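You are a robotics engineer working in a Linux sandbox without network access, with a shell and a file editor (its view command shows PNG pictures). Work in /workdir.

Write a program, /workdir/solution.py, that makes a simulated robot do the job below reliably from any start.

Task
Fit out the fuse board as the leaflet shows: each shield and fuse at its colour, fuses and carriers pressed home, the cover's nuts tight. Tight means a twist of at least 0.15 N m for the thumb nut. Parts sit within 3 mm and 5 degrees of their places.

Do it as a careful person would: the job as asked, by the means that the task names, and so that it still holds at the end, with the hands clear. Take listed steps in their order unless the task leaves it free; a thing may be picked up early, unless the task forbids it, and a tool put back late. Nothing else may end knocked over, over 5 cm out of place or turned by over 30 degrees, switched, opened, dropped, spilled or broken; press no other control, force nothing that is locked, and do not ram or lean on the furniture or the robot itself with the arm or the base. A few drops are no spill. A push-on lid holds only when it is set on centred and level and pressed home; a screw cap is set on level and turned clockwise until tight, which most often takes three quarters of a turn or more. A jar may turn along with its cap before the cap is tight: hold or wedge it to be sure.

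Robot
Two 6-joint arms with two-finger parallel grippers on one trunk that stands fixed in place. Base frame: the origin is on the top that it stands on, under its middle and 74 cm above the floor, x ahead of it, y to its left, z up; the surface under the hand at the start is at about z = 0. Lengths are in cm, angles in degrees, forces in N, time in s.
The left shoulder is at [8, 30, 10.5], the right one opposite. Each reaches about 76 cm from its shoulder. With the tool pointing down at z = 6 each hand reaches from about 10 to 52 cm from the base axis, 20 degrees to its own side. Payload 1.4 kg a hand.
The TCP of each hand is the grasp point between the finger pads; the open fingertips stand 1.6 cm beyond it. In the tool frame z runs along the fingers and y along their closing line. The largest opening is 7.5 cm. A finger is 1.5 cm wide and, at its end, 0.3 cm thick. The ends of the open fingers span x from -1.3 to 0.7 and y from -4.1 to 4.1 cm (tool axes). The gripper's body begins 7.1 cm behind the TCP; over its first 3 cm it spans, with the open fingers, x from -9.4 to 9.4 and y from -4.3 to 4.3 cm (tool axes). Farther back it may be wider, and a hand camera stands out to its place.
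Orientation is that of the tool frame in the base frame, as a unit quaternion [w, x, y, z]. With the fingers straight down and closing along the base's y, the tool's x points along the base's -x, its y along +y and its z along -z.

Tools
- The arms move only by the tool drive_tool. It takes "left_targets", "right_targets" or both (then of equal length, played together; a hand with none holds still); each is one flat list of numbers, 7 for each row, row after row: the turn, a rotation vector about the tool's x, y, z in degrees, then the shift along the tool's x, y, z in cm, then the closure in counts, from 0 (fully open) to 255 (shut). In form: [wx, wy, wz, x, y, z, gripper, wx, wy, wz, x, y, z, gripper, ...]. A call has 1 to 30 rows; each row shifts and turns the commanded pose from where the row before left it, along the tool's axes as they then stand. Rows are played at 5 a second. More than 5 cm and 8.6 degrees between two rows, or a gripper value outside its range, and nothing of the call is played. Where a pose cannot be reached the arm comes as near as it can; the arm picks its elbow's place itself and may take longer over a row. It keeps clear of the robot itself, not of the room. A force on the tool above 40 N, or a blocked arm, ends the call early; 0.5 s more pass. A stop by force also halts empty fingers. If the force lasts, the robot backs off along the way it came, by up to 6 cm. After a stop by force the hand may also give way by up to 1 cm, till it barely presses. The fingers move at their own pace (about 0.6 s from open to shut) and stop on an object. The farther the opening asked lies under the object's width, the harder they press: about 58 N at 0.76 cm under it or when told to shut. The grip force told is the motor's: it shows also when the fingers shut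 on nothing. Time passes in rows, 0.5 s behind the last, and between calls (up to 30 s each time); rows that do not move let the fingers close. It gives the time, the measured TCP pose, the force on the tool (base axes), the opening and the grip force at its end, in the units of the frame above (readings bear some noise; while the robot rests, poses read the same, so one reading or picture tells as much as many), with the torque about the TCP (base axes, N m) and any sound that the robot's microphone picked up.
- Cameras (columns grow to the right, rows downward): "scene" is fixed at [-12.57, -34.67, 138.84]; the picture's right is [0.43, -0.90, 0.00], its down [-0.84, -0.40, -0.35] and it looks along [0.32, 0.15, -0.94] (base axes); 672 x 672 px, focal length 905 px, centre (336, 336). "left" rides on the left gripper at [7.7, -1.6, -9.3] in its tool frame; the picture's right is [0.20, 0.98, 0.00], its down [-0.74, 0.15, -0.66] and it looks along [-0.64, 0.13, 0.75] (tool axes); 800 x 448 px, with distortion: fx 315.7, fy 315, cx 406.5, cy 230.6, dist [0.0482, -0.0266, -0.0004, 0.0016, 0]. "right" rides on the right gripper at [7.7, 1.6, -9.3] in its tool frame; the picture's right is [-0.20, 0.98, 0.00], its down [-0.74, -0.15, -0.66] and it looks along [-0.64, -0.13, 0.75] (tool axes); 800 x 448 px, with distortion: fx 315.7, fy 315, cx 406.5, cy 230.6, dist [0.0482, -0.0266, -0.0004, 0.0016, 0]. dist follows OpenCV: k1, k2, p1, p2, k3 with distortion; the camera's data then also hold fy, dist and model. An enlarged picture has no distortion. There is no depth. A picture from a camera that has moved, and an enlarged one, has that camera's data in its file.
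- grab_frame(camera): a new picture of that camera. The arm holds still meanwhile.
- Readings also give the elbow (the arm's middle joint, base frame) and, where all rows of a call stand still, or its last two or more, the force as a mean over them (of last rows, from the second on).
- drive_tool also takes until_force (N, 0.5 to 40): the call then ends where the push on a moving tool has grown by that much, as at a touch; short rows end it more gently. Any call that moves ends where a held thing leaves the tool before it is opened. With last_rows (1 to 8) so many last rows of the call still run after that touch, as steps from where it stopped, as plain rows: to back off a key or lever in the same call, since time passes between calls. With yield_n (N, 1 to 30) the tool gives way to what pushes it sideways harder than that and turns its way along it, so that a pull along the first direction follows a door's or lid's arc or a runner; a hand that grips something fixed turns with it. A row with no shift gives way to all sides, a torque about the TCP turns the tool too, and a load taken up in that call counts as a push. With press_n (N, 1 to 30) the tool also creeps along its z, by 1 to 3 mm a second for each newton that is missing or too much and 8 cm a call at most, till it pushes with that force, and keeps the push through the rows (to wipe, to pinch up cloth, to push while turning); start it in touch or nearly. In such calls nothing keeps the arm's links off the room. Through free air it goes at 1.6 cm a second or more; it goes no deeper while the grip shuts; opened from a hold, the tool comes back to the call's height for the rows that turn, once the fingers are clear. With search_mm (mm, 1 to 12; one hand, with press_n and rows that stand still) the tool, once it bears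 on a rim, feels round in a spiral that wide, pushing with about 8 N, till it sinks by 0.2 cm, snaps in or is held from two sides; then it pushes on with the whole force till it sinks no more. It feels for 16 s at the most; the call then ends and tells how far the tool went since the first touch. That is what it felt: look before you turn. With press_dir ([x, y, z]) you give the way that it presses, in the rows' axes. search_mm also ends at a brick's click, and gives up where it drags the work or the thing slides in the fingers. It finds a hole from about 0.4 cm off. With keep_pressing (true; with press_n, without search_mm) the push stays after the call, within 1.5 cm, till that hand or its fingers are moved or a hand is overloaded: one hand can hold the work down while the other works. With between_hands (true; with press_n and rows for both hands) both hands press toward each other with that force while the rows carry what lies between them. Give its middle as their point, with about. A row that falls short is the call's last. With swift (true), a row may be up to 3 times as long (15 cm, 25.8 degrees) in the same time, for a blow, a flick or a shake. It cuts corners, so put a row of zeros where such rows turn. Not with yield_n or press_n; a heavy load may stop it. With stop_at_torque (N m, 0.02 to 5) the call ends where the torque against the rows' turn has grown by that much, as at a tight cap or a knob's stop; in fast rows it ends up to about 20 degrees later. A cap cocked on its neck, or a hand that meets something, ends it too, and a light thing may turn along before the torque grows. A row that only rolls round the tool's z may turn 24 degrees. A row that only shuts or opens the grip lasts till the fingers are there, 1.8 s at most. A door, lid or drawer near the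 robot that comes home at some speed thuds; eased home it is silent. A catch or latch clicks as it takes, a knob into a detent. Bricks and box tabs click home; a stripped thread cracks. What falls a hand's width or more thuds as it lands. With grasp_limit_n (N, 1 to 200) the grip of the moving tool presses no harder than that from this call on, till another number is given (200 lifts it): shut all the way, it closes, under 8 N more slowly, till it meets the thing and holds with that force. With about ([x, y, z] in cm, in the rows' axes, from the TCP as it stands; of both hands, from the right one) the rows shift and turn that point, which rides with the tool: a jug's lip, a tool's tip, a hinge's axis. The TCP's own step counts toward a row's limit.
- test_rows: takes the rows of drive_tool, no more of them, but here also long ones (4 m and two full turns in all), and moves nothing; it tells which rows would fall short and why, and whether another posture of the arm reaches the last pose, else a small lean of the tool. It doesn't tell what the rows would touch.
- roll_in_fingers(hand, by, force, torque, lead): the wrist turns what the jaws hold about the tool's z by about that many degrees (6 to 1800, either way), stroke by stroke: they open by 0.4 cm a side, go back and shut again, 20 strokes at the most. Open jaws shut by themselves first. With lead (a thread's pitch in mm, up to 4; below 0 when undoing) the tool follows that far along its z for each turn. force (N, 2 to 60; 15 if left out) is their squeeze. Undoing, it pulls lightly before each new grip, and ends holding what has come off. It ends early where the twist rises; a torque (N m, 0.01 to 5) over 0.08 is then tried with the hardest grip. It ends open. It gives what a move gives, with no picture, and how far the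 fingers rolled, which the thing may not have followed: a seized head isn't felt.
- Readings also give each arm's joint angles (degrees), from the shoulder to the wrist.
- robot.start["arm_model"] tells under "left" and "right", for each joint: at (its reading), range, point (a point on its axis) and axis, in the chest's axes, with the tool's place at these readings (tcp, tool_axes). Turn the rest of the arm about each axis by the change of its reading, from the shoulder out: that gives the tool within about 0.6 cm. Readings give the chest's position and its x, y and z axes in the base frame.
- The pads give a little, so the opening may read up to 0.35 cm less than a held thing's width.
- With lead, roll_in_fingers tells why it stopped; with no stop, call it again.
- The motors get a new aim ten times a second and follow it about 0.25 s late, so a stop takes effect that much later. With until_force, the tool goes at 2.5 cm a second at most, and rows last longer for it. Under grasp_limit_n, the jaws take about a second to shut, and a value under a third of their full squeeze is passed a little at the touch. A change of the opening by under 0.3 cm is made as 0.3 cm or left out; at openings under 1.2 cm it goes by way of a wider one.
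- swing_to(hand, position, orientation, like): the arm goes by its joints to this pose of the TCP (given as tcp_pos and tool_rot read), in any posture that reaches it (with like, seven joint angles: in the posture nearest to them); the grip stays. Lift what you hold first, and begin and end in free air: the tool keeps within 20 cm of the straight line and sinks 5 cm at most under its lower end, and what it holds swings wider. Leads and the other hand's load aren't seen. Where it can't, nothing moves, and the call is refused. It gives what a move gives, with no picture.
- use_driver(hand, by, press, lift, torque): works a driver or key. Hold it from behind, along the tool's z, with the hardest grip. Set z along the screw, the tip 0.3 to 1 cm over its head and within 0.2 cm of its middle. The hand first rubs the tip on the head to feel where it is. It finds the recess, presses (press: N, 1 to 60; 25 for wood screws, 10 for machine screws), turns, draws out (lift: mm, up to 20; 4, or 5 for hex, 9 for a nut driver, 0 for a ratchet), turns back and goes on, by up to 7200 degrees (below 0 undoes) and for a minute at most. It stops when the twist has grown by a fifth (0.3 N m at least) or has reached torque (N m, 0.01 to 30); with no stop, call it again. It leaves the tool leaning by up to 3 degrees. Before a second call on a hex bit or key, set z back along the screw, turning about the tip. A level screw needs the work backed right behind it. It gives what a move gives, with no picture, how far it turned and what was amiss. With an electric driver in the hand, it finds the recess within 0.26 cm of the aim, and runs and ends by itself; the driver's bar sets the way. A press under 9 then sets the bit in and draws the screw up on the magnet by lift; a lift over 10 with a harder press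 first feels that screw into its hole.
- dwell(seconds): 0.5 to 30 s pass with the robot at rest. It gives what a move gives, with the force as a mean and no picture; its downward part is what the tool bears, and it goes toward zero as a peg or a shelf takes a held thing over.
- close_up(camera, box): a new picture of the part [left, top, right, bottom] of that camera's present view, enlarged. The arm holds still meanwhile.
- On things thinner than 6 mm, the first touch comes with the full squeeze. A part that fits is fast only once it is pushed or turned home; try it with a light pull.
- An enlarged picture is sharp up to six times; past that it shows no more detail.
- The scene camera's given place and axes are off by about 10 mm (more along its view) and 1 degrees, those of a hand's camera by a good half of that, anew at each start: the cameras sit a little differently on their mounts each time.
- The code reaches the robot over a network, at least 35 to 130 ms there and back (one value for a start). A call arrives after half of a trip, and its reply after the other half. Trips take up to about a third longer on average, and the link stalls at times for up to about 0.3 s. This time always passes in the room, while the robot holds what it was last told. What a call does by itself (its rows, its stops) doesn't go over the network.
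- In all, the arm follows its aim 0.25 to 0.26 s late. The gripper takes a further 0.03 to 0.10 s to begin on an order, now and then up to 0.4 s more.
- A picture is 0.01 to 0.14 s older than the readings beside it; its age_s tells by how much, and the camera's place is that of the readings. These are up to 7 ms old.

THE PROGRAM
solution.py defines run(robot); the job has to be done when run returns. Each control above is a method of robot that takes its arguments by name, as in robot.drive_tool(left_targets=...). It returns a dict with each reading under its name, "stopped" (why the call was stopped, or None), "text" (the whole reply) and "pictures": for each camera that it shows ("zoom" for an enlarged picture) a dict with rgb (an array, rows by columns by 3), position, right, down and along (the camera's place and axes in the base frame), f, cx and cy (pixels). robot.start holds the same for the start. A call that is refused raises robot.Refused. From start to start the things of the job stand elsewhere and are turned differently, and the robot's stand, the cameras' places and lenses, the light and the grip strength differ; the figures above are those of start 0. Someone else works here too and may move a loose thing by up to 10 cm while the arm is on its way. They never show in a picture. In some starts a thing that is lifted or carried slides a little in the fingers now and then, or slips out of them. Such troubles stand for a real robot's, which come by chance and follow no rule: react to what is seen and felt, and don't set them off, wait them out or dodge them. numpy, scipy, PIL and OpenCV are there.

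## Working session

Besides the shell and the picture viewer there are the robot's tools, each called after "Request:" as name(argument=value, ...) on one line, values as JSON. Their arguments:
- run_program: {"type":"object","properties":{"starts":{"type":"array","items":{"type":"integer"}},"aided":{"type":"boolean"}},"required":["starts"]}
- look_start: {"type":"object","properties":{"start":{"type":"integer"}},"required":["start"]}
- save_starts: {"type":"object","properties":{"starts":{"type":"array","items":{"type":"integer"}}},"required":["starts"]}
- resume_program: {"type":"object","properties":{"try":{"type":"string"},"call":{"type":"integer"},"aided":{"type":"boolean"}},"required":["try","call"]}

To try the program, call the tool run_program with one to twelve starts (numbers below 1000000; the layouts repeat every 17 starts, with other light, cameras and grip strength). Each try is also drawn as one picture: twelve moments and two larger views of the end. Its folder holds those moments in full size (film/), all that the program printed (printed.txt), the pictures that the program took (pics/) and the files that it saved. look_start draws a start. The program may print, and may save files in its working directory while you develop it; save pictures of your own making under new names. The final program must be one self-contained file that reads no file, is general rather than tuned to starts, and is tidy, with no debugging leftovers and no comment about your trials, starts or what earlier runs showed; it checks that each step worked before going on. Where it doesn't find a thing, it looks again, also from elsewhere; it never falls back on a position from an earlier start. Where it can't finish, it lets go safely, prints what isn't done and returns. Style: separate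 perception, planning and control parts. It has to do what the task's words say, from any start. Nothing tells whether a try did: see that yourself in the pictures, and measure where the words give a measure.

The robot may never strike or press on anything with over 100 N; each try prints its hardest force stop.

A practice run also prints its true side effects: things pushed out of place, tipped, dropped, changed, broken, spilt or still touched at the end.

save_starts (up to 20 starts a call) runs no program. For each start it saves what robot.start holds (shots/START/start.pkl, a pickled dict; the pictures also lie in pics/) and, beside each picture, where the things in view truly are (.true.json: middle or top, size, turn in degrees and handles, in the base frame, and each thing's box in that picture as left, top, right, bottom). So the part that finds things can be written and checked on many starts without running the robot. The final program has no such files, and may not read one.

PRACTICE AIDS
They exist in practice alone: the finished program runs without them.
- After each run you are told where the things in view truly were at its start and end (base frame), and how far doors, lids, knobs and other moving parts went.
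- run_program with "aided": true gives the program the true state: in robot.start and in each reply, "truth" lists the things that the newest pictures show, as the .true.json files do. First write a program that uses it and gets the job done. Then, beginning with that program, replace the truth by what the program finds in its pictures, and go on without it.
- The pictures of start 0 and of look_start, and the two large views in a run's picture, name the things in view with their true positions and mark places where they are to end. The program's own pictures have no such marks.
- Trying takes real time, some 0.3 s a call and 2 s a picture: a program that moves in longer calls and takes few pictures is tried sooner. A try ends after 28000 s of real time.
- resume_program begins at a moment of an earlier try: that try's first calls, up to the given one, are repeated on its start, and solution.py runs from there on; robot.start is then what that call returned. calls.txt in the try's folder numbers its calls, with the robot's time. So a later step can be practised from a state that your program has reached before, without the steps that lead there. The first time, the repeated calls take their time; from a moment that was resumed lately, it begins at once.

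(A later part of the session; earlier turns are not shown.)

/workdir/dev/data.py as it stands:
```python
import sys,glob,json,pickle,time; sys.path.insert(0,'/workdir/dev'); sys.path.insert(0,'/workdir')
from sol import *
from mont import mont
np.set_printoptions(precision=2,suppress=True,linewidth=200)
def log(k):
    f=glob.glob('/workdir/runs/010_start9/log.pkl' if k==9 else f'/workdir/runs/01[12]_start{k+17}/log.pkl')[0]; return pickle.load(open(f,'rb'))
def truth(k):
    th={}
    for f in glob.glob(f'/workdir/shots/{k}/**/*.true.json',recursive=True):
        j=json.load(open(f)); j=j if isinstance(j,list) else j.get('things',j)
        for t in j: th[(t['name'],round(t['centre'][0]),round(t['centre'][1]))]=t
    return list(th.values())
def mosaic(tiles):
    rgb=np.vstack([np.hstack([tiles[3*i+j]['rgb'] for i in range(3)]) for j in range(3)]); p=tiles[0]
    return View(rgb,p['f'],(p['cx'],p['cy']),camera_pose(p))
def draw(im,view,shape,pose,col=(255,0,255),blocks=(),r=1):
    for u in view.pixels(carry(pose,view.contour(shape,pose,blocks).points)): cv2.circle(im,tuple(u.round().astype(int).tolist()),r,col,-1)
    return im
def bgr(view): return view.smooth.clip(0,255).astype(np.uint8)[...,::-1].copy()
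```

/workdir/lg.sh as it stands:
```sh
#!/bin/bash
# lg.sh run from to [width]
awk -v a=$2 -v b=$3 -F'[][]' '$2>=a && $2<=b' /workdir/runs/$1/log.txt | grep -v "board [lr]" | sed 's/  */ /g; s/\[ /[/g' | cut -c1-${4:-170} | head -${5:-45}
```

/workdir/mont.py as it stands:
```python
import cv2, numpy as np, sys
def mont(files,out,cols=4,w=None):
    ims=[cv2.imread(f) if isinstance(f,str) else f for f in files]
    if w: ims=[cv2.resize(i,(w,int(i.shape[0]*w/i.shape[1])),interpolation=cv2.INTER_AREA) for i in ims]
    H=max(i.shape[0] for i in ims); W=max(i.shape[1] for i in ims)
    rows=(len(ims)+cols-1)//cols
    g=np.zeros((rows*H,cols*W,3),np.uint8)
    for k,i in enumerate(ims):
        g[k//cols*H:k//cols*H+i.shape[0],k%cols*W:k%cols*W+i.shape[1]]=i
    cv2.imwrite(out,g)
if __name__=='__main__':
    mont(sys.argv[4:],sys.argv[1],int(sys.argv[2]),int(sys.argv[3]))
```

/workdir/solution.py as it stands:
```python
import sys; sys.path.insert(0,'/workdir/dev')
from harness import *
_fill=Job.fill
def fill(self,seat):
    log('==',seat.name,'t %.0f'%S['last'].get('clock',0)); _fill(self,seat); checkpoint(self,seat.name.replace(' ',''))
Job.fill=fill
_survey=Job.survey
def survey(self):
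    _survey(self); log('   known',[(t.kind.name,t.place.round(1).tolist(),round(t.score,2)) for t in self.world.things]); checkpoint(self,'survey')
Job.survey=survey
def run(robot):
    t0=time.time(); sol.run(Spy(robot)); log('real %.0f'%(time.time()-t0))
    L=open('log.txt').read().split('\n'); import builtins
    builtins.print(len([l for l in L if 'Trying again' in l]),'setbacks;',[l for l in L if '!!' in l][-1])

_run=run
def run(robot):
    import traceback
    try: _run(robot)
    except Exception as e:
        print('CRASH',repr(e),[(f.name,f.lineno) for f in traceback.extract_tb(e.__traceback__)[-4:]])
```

```bash
cd /workdir; f(){ ./lg.sh $1 $2 $3 140 300 | grep -E ">>|lower|!!|\.\. " | head -$4; }; echo 43;  f 038_start43 269 893 34;  ./lg.sh 038_start43 269 345 150 30 | grep -E "held|thing|choose"; ls runs/038_start42/dbg | grep seated | head -12 | tr '\n' ' '
```

```text
43
[269] >> seated green shield [0. -0.04 0.04 -0.41 0.46 -0.3 ] [([32.5, 4.8, 4.7], -90.0, 0, [4.2, 5.2])]
[288] lower 1.39 z 1.51 F [-0.6 1.2 9.1]
[322] lower 0.62 z 8.36 F [1.3 -0.6 5.3]
[351] >> seated white fuse [-0. -0.11 0.73 -0.75 0. -0. ] [([32.4, 15.1, 7.2], -85.0, 7, [6.7, 7.6])]
[381] >> seated white fuse [-0. 0.06 0.81 1.28 -0. 0. ] [([32.6, 15.2, 7.4], -82.0, 13, [6.8, 7.9])]
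[405] >> seated white fuse [-0. 0.07 0.74 1. -0. 0. ] [([32.6, 15.2, 7.3], -82.0, 13, [6.8, 7.9])]
[429] >> seated white fuse [-0. -0.12 0.77 0.85 -0. 0. ] [([32.4, 15.2, 7.3], -82.0, 13, [6.7, 7.9])]
[429] !! Trying again: the white fuse won't start in its clips
[456] lower 1.45 z 8.60 F [-1.5 -0.6 6. ]
[474] >> seated white fuse [0. 0.02 0.4 -4.67 -0. -0. ] [([32.2, 15.3, 7.2], -82.0, 11, [6.6, 7.7])]
[490] >> seated white fuse [-0. -0.08 0.71 0.72 0. 0. ] [([32.4, 15.2, 7.3], -83.0, 11, [6.8, 7.8])]
[508] >> seated white fuse [-0. 0.03 0.6 0.23 -0. 0. ] [([32.5, 15.3, 7.3], -82.0, 11, [6.8, 7.9])]
[526] >> seated white fuse [-0. 0.03 0.6 -1.98 -0. 0. ] [([32.1, 15.2, 7.3], -83.0, 11, [6.8, 7.8])]
[526] !! Trying again: the white fuse won't start in its clips
[538] lower 0.92 z 2.19 F [1.2 -1.9 6. ]
[559] lower 1.73 z 1.85 F [0.8 2.3 8. ]
[594] lower 1.13 z 8.52 F [0.2 -1.3 4.6]
[612] >> seated white fuse [-0. -0. 0.37 -0.34 -0. -0. ] [([32.5, 15.1, 6.8], -88.0, 3, [6.5, 7.2])]
[636] >> seated white fuse [-0. -0.03 0.34 -0.3 0. 0. ] [([32.5, 15.2, 6.9], -85.0, 7, [6.5, 7.4])]
[650] >> seated white fuse [0. -0.02 0.17 -0.19 -0. -0. ] [([32.5, 15.1, 6.7], -90.0, 8, [6.2, 7.1])]
[654] >> seated white fuse [0. 0.01 0.14 10.55 0. 0. ] [([32.5, 15.1, 6.7], -90.0, 8, [6.2, 7.1])]
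[658] >> seated white fuse [0.02 -0. 0.13 4.14 -0. -0. ] [([32.5, 15.1, 6.7], -90.0, 8, [6.2, 7.1])]
[675] lower 1.38 z 1.50 F [0.3 0.3 10.1]
[703] lower 1.04 z 8.95 F [2.1 -1.4 6.1]
[721] >> seated blue fuse [0. 0. 0.1 -0.21 -0. -0. ] [([32.5, 11.7, 6.7], 90.0, 1, [6.2, 7.3])]
[735] >> seated blue fuse [-0. 0.01 0.02 0.33 -0. 0. ] [([32.5, 11.7, 6.7], 90.0, 1, [6.2, 7.2])]
[749] lower 1.48 z 1.60 F [-0.7 0.8 6.8]
[778] lower 1.23 z 9.18 F [-0.1 -1.6 4.4]
[794] >> seated red fuse [0. -0.05 0.21 -0.03 -0. -0. ] [([32.5, 8.3, 7.0], 92.0, 3, [6.3, 7.7])]
[808] >> seated red fuse [-0. -0.01 0.03 0.02 -0. -0. ] [([32.5, 8.3, 6.8], 90.0, 0, [6.2, 7.4])]
[822] lower 1.44 z 1.67 F [2.3 2.3 7.5]
[851] lower 1.28 z 9.43 F [-1.1 0.3 4. ]
[875] >> seated green fuse [0. -0.04 0.27 2.08 -0. 0. ] [([32.5, 4.9, 7.3], 90.0, 25, [6.2, 8.4])]
[889] >> seated green fuse None [([32.5, 4.9, 7.0], 90.0, 34, [5.9, 8.1])]
[269] choose white fuse [23.35 45.42 0.32] left cost 0.0 open 3.9 skew 0 lean 0 direct
[275] thing l 0.86 [23.9 45.5 0.27] slope 11.4 yaw 130.6 
[277] thing l 0.94 [23.74 45.66 -0.4 ] slope 0.0 yaw 137.1 
[279] thing l 0.93 [23.73 45.61 -0.17] slope 3.6 yaw 133.6 
[281] thing l 0.91 [23.75 45.61 -0.17] slope 3.9 yaw 133.4 
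[283] thing l 0.93 [23.75 45.6 -0.16] slope 3.7 yaw 133.0 
[294] held l 0.90 [23.53 45.73 1.45] slope 0.4 yaw 135.9 grip [-0.19 -0.07 1.97 -0.28 0.18 0.02] w 2.18
[301] held l 0.90 [32.59 15.82 8.83] slope 35.1 yaw -93.8 grip [-1.27 -0.14 1.51 -1.44 -34.8 -3.63] w 2.18
[307] held l 0.91 [32.78 15.63 8.25] slope 34.8 yaw -85.4 grip [-1.29 -0.08 1.5 -0.46 -34.82 -0.51] w 2.18
[311] held l 0.82 [32.8 15.71 8.26] slope 34.9 yaw -88.6 grip [-1.29 -0.07 1.5 -0.35 -34.82 -0.14] w 2.18
[326] held l 0.95 [32.83 15.87 7.55] slope 34.8 yaw -95.5 grip [-0.6 -0.1 1.26 -4.21 -34.58 -4.73] w 2.18
[332] held l 0.90 [32.73 15.59 7.47] slope 34.6 yaw -92.2 grip [-0.61 -0.12 1.25 -4.84 -34.51 -6.77] w 2.18
[338] held l 0.95 [32.82 15.61 7.57] slope 34.4 yaw -89.2 grip [-0.61 -0.12 1.25 -4.8 -34.51 -6.62] w 2.18
0096_18_seated.jpg 0139_28_seated.jpg 0189_41_seated.jpg 0234_54_seated.jpg 0313_76_seated.jpg 0337_85_seated.jpg 0361_94_seated.jpg 0385_03_seated.jpg 0432_19_seated.jpg 0456_28_seated.jpg 0474_34_seated.jpg 0498_43_seated.jpg 
```

```bash
cd /workdir; D=runs/038_start42/dbg; E=runs/038_start43/dbg; F=runs/038_start38/dbg; python3 mont.py v/a.png 3 600 $D/0299*held* $D/0313*seat* $D/0337*seat* $E/0294*held* $E/0351*seat* $E/0654*seat* $F/0536*seat* $F/0572*seat* $F/0586*seat*
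```

```text
(no output)
```

View /workdir/v/a.png

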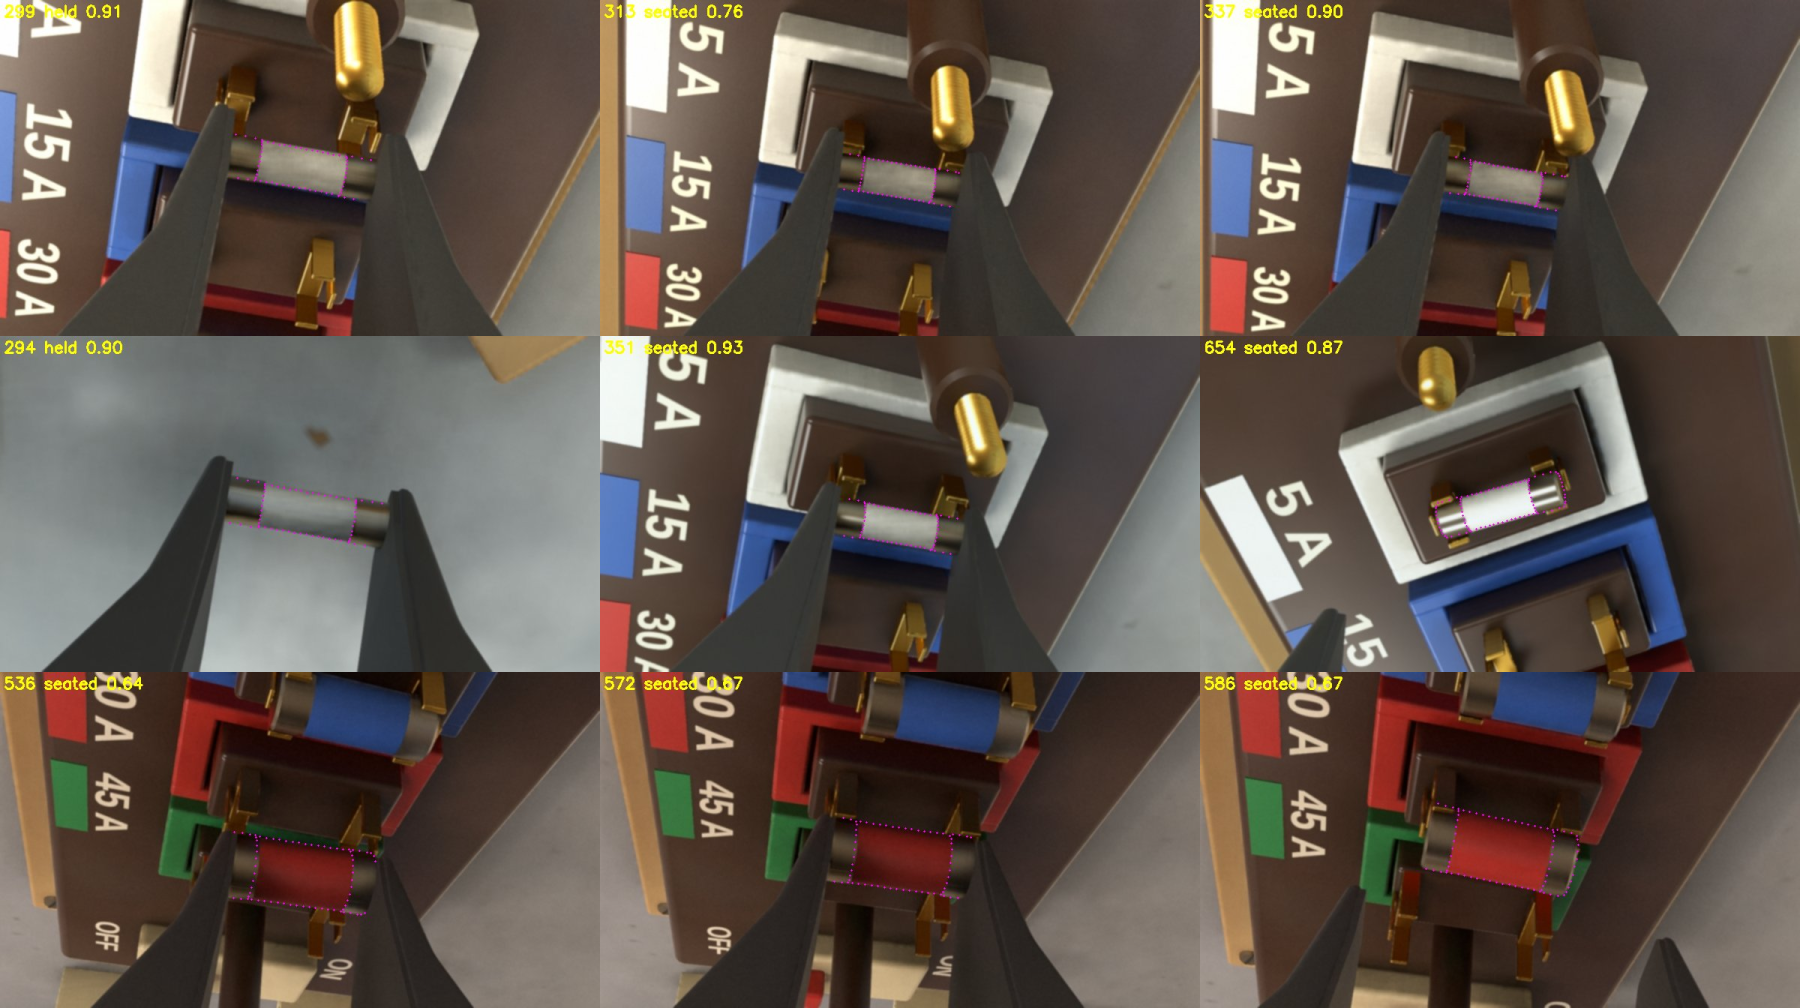

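```bash
cd /workdir; ./lg.sh 038_start43 559 660 150 60 | grep -E "held|lower|press|>>" ; ./lg.sh 038_start43 716 730 150 60 | grep -E "press"; ./lg.sh 038_start38 454 582 150 60 | grep -E "held|choose|press"|cut -c1-140; cat dev/refine.py | head -30
```

```text
[559] lower 1.73 z 1.85 F [0.8 2.3 8. ]
[565] held l 0.89 [20.28 4.64 2.02] slope 0.2 yaw -172.1 grip [0.04 -0.01 1.59 -0.11 -0.47 -178.92] w 2.18
[571] held l 0.90 [32.84 15.3 8.13] slope 0.0 yaw 88.8 grip [0.04 -0.01 1.59 0.11 0.47 179.16] w 2.18
[577] held l 0.84 [32.82 15.47 7.72] slope 3.8 yaw 88.2 grip [0.05 0.09 1.58 -0.06 -5.7 176.51] w 2.18
[583] held l 0.94 [32.78 15.33 7.77] slope 0.1 yaw 91.7 grip [0.05 0.09 1.58 -0.01 -5.73 177.47] w 2.18
[594] lower 1.13 z 8.52 F [0.2 -1.3 4.6]
[598] held l 0.94 [32.89 15.38 7.39] slope 0.6 yaw 89.7 grip [0. 0.08 1.52 -0.06 -5.7 176.48] w 2.18
[608] press z 8.25 F [0.71 0.35 19.64]
[609] press z 8.42 F [0.87 0.18 0.01]
[612] >> seated white fuse [-0. -0. 0.37 -0.34 -0. -0. ] [([32.5, 15.1, 6.8], -88.0, 3, [6.5, 7.2])]
[616] held l 0.92 [32.77 15.6 7.79] slope 3.7 yaw 88.5 grip [-0.02 0.17 1.51 -0.43 -11.74 174.38] w 2.18
[622] held l 0.95 [32.84 15.48 7.51] slope 0.7 yaw 90.9 grip [-0.02 0.16 1.51 -0.41 -11.75 174.57] w 2.18
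[632] press z 8.30 F [0.88 0.67 20.8 ]
[633] press z 8.47 F [-1.53 2.06 0.78]
[636] >> seated white fuse [-0. -0.03 0.34 -0.3 0. 0. ] [([32.5, 15.2, 6.9], -85.0, 7, [6.5, 7.4])]
[644] press z 8.33 F [1.04 -0.22 15.18]
[645] press z 9.09 F [-0.24 0.23 -1.51]
[650] >> seated white fuse [0. -0.02 0.17 -0.19 -0. -0. ] [([32.5, 15.1, 6.7], -90.0, 8, [6.2, 7.1])]
[654] >> seated white fuse [0. 0.01 0.14 10.55 0. 0. ] [([32.5, 15.1, 6.7], -90.0, 8, [6.2, 7.1])]
[658] >> seated white fuse [0.02 -0. 0.13 4.14 -0. -0. ] [([32.5, 15.1, 6.7], -90.0, 8, [6.2, 7.1])]
[717] press z 8.49 F [-1.14 1.52 18.08]
[718] press z 8.65 F [1.16 -0.14 1.19]
[729] press z 8.69 F [0.53 -0.62 15.67]
[730] press z 9.39 F [0.68 -0.94 -1.25]
[454] choose red fuse [44.35 24.17 0.63] left cost 0.7 open 4.5 skew 0 lean 0 direct
[481] held l 0.93 [45.1 24.04 3.05] slope 0.6 yaw 111.8 grip [-0.07 -0.01 1.57 0.11 -0.27 -179.8 ] w 2.79
[488] held l 0.80 [31.2 -12.4 8.81] slope 19.9 yaw 88.8 grip [-0.01 -0.01 1.59 0.11 -0.27 -179.9 ] w 2.79
[494] held l 0.86 [31.39 -12.79 8.32] slope 20.3 yaw 88.8 grip [-0.01 -0.01 1.59 0.11 -0.27 -179.82] w 2.79
[500] held l 0.83 [31.19 -12.42 8.43] slope 20.0 yaw 88.3 grip [-0.01 -0.01 1.59 -0.11 0.27 179.67] w 2.79
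[516] held l 0.85 [31.14 -12.12 7.47] slope 20.4 yaw 86.1 grip [-0.19 0.01 1.37 -0.26 -5.92 176.98] w 2.79
[522] held l 0.88 [31.19 -12.45 8.01] slope 20.3 yaw 88.9 grip [-0.19 0.01 1.37 -0.27 -5.91 176.91] w 2.79
[532] press z 8.57 F [1.21 -0.12 18.3 ]
[533] press z 8.90 F [1.11 -1.13 0.68]
[540] held l 0.85 [31.35 -12.7 8.13] slope 20.8 yaw 91.3 grip [-0.06 0.05 1.41 -0.16 -5.99 179.04] w 2.79
[546] held l 0.80 [31.09 -12.47 8.06] slope 20.3 yaw 88.7 grip [-0.06 0.05 1.41 -0.16 -5.99 179.01] w 2.79
[552] held l 0.83 [31.01 -12.04 7.95] slope 20.4 yaw 86.2 grip [-0.09 0.1 1.4 -0.46 -12.06 176.25] w 2.79
[558] held l 0.89 [31.31 -12.63 8. ] slope 20.7 yaw 91.4 grip [-0.06 0.05 1.42 -0.17 -5.98 178.79] w 2.79
[568] press z 8.15 F [-0.47 0.22 19.42]
[569] press z 8.64 F [-1.02 1.92 0.96]
[580] press z 7.24 F [-0.68 0.65 13.45]
[581] press z 9.34 F [0.47 -0.17 -0.9 ]
from data import *
import sol
def records(*runs):
    for r in runs:
        for f in glob.glob(f'/workdir/runs/{r}/fits.pkl'):
            with open(f,'rb') as fh:
                while True:
                    try: yield pickle.load(fh)
                    except EOFError: break
def views_of(rec): return [View(cv2.imdecode(v[0],-1),*v[1:]) for v in rec[4]]
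def refine(make,params,free,data,reach=(.12,.08,.05,.04,.03,.03),spread=spread_of(1,1,1,10,10,10),show=True):
    """data: list of [views,pose,blocks]"""
    params=dict(params)
    for r in reach:
        shape=make(**params); alts=[make(**{**params,k:params[k]+.004}) for k in free]; H=np.eye(len(free))*25.; g=np.zeros(len(free)); sc=[]; rms=[]
        for d in data:
            views,pose,blocks=d[:3]; f=fit(views,shape,pose,spread,r,blocks); d[1]=pose=f.pose; sc.append(f.score); A=[];Bm=[];M=[];Wt=[]
            for v in views:
                span=max(3,round(r*v.scale(pose[:3,3]))); e=find_edges(v,shape,pose,span,blocks)
                if e is None: continue
                idx=v.contour(shape,pose,blocks).index; m=misses(e,pose); cols=[]; base=v.pixels(carry(pose,e.points))
                for a in alts:
                    o=a.outline(carry(inverse(pose),v.eye)); P=np.full((len(a.points),3),np.nan); P[o.index]=o.points
                    cols.append(np.nan_to_num(dot(v.pixels(carry(pose,P[idx]))-base,e.normals)/.004))
                w=e.weights*e.found/(1+(m/max(1,span*.4))**2)**2; A.append(np.array(cols).T); Bm.append(v.rates(pose,e.points,e.normals)); M.append(m); Wt.append(w)
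            A,Bm,m,w=np.vstack(A),np.vstack(Bm),np.hstack(M),np.hstack(Wt); rms.append(np.sqrt((w*m*m).sum()/w.sum()))
            N=np.linalg.inv(Bm.T@(Bm*w[:,None])+np.linalg.inv(spread)); C=A.T@(Bm*w[:,None])
            H+=A.T@(A*w[:,None])-C@N@C.T; g+=A.T@(w*m)-C@N@(Bm.T@(w*m))
        for k,dv in zip(free,np.linalg.solve(H,g)): params[k]+=dv
    if show: print({k:round(float(params[k]),3) for k in free},'score %.2f rms %.2f'%(np.mean(sc),np.mean(rms)))
```

```bash
cd /workdir; ./lg.sh 038_start38 816 916 170 60 | grep -v "observe [0-9.]*s $"; echo; ./lg.sh 038_start39 247 463 170 70 | grep -v "observe [0-9.]*s $"
```

```text
[816] seated r 0.65 [31.14 -15.65 6.94] slope 1.6 yaw -91.1 
[816] >> seated green fuse [-0. -0.04 -0.01 -1.5 0. 0. ] [([32.5, -15.1, 7.0], -90.0, 6, [6.1, 7.9])]
[816] checkpoint greenfuse
[816] == white carrier t 0
[816] choose carrier [34.52 -51.23 1.59] right cost 0.4 open 6.2 skew 0 lean 5 direct
[822] thing r 0.94 [34.01 -51.14 1.61] slope 1.6 yaw 109.4 
[824] thing r 0.95 [33.99 -51.08 1.62] slope 1.5 yaw 109.3 
[829] held r 0.69 [33.95 -50.93 3.48] slope 1.4 yaw 109.5 grip [-0.06 0.02 1.86 -7. 1.88 -179.52] w 4.59
[836] held r 0.56 [31.28 -5.57 10.53] slope 0.3 yaw -91.3 grip [-0.07 0.03 1.84 -6.86 1.82 -179.42] w 4.59
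[842] held r 0.69 [31.21 -6.78 9.19] slope 36.6 yaw -91.9 grip [-2.51 -0.01 1.28 49.06 -4.15 -171.11] w 4.59
[842] !! Trying again: the right arm can't reach along a line
[843] held r 0.71 [31.19 -6.78 9.2 ] slope 36.9 yaw -91.9 grip [-2.51 0.01 1.27 49.49 -4.36 -170.95] w 4.59
[850] held r 0.70 [26.59 -47.5 7.75] slope 32.4 yaw 17.0 grip [-1.66 -0.02 1.81 61.9 -4.25 -168.42] w 4.59
[855] lower 1.18 z 3.78 F [-0.8 1.2 3.3]
[858] choose carrier [26.5 -36.36 1.59] right cost 0.4 open 6.2 skew 0 lean 5 direct
[865] thing r 0.97 [26.08 -36.66 1.61] slope 0.1 yaw 90.9 
[867] thing r 0.95 [26.07 -36.59 1.62] slope 0.6 yaw 91.0 
[871] held r 0.79 [25.99 -36.78 3.89] slope 0.7 yaw 91.0 grip [-0.06 -0.02 1.71 0.29 -5.48 0.15] w 4.59
[878] held r 0.50 [31.33 -5.41 10.43] slope 3.1 yaw 87.9 grip [-0.06 -0.02 1.71 0.29 -5.48 0.15] w 4.59
[878] !! Trying again: the carrier has left the hand
[879] held r 0.50 [31.3 -5.47 10.46] slope 2.1 yaw 89.5 grip [-0.06 -0.02 1.71 0.29 -5.48 0.15] w 4.59
[882] choose carrier [37.22 -31.43 1.59] right cost 0.4 open 6.2 skew 0 lean 5 direct
[886] thing r 0.97 [36.87 -31.85 1.6 ] slope 0.1 yaw 98.6 
[888] thing r 0.93 [36.84 -31.87 1.56] slope 0.6 yaw 98.5 
[894] held r 0.71 [36.76 -32. 3.55] slope 1.6 yaw 98.7 grip [-0.15 -0.02 1.91 0.91 -5.97 0.28] w 4.59
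[901] held r 0.54 [31.29 -5.64 10.83] slope 4.9 yaw 90.6 grip [-0.1 -0.01 1.89 0.52 -5.04 -0.08] w 4.59
[907] held r 0.54 [31.23 -5.63 10.72] slope 3.8 yaw 90.6 grip [-0.1 -0.01 1.89 0.52 -5.04 -0.08] w 4.59
[907] !! Trying again: the carrier has left the hand
[908] held r 0.56 [31.38 -5.38 10.32] slope 6.6 yaw 91.7 grip [-0.1 -0.01 1.89 0.52 -5.04 -0.08] w 4.59
[911] choose carrier [28.33 -47.17 2.01] right cost 0.5 open 6.2 skew 0 lean 6 direct
[915] thing r 0.53 [26.96 -47.59 1.35] slope 1.4 yaw 20.8 
[915] !! Trying again: the carrier isn't where it was
[916] !! Trying again: no hand can take the carrier

[247] seated r 0.69 [32.82 -34.89 4.63] slope 1.6 yaw 90.4 
[247] >> seated green shield [-0. 0.04 -0.08 -1.23 -1.07 0.21] [([32.5, -35.2, 4.7], 90.0, 0, [4.2, 5.2])]
[247] checkpoint greenshield
[247] == white fuse t 0
[247] choose white fuse [26.69 2.05 0.32] right cost 0.0 open 3.9 skew 0 lean 0 direct
[254] thing r 0.93 [26.38 2.01 1.12] slope 2.9 yaw 106.8 
[256] thing r 0.95 [26.37 2.05 1.18] slope 0.0 yaw 106.8 
[258] thing r 0.96 [26.43 2.03 1.19] slope 1.9 yaw 107.1 
[260] thing r 0.95 [26.42 2.04 1.16] slope 1.9 yaw 107.1 
[264] held r 0.76 [26.64 1.68 3.02] slope 4.4 yaw 110.9 grip [0.02 -0.22 2.04 -0.09 -0.14 0.05] w 2.57
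[270] held r 0.79 [32.47 -24.21 9.48] slope 0.5 yaw -85.8 grip [0.26 0.03 1.97 -0.09 -0.14 4.39] w 2.30
[276] held r 0.90 [32.41 -24.93 8.28] slope 0.6 yaw -91.0 grip [0.22 0.08 1.97 -0.09 -0.14 3.16] w 2.30
[282] held r 0.84 [32.44 -24.96 8.26] slope 0.4 yaw -90.6 grip [0.2 0.08 1.97 -0.09 -0.14 2.69] w 2.30
[288] held r 0.94 [32.45 -24.98 8.25] slope 0.4 yaw -90.3 grip [0.2 0.08 1.97 -0.09 -0.14 2.38] w 2.30
[293] lower 2.57 z 10.27 F [-1.8 -5.6 10.8]
[297] held r 0.91 [32.08 -24.58 8.62] slope 0.8 yaw -89.1 grip [-0.11 0.17 2.47 -0.09 -0.14 2.45] w 2.30
[303] held r 0.90 [32.31 -24.61 8.25] slope 0.7 yaw -89.4 grip [-0.1 0.17 2.47 -0.09 -0.14 2.73] w 2.30
[309] held r 0.92 [32.29 -24.56 8.24] slope 0.8 yaw -89.7 grip [-0.1 0.17 2.47 -0.09 -0.14 2.63] w 2.30
[315] held r 0.90 [32.33 -24.63 8.22] slope 0.7 yaw -90.0 grip [-0.1 0.17 2.47 -0.09 -0.14 2.61] w 2.30
[325] press z 8.35 F [-0.95 -4.78 22.59]
[326] press z 8.78 F [-2.23 -4.88 4.53]
[329] seated r 0.35 [32.81 -24.43 6.55] slope 0.2 yaw -89.9 
[329] >> seated white fuse None [([32.3, -25.6, 7.5], 113.0, 46, [6.6, 8.3])]
[333] held r 0.57 [32.03 -22.32 6.89] slope 8.8 yaw -90.8 grip [-0.1 0.17 2.47 -0.09 -0.14 2.61] w 2.22
[333] !! Trying again: the white fuse has left the hand
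[334] held r 0.59 [32.07 -22.21 7.13] slope 45.6 yaw -94.2 grip [-0.1 0.17 2.47 -0.09 -0.14 2.61] w 2.22
[353] observe 6.1s rest [26.2, -4.8, 1.1] 0.20; green fuse [41.9, -27.8, 0.8] 0.84
[379] observe 1.7s rest [-8.8, -76.1, 1.1] 0.73
[384] observe 0.9s white fuse [43.8, -63.6, 0.6] 0.66
[386] observe 1.1s blue fuse [36.8, -12.6, 0.5] 0.74
[387] choose white fuse [43.76 -63.57 0.59] right cost 2.6 open 3.9 skew 0 lean 28 direct
[390] observe 0.0s white fuse [43.8, -63.6, 0.6] 0.20
[391] !! Trying again: the white fuse isn't where it was
[393] observe 1.3s white fuse [48.0, -56.9, 0.9] 0.64
[396] choose white fuse [48.04 -56.88 0.89] right cost 4.2 open 4.6 skew 20 lean 20 relay
[401] thing r 0.41 [47.94 -56.48 1.08] slope 4.6 yaw 173.3 
[401] !! Trying again: the white fuse isn't where it was
[429] observe 5.3s nut [26.0, -14.4, 0.7] 0.42
```

```bash
cd /workdir; wc -l src/*.py; ls dev runs | head -120; cat build.py
```

```text
    20 src/00_head.py
   161 src/10_geometry.py
    84 src/20_shape.py
   213 src/22_things.py
    82 src/24_kinematics.py
   174 src/30_vision.py
    83 src/32_calibration.py
   146 src/34_detect.py
   135 src/36_world.py
   148 src/38_scout.py
   345 src/40_planning.py
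   208 src/50_control.py
   411 src/60_job.py
  2210 total
dev:
__pycache__
ba.pkl
ba.py
ba2.pkl
base.py
boardfit.py
clipfit.py
data.py
e_1.py
e_10.py
e_2.py
e_3.py
e_4.py
e_5.py
e_6.py
e_7.py
e_8.py
e_9.py
e_full.py
e_survey.py
ed.py
edge0.py
fingerfit.py
fingerfit2.py
harness.py
kcal.py
kcal2.py
kin0.py
kobs.pkl
partfit.py
r_cover.py
r_fuse.py
r_gamma.py
r_look.py
r_nut.py
r_parts.py
refine.py
rough.py
sol.py
t_b2.py
t_board.py
t_guard.py
t_parts.py
t_parts2.py
t_plan.py
t_route.py
t_world.py
ws.py

runs:
002_start4
003_start4
004_start4
005_start16
005_start2
005_start9
006_start2
007_start2
008_start15
009_start0
010_start9
011_start17
011_start18
011_start19
011_start20
011_start21
011_start22
011_start23
011_start24
012_start25
012_start27
012_start28
012_start29
012_start30
012_start31
012_start32
012_start33
013_start30
014_start30
015_start30
016_start30
017_start30
018_start30
019_start30
020_start30
021_start30
022_start30
023_start30
024_start30
025_start30
026_start30
027_start30
028_start30
029_start30
030_start30
031_start30
032_start30
033_start30
034_start30
035_start30
036_start35
036_start41
037_start21
037_start30
038_start38
038_start39
038_start42
038_start43
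import glob,sys
parts=sorted(glob.glob('/workdir/src/*.py'))
text='\n'.join(open(p).read().rstrip('\n')+'\n' for p in parts)
open('/workdir/dev/sol.py','w').write(text)
if len(sys.argv)>1:
    if sys.argv[1]=='final': open('/workdir/solution.py','w').write(text)
    else: open('/workdir/solution.py','w').write("import sys; sys.path.insert(0,'/workdir/dev')\n"+open(f'/workdir/dev/{sys.argv[1]}.py').read()+'''
_run=run
def run(robot):
    import traceback
    try: _run(robot)
    except Exception as e:
        print('CRASH',repr(e),[(f.name,f.lineno) for f in traceback.extract_tb(e.__traceback__)[-4:]])
''')
```

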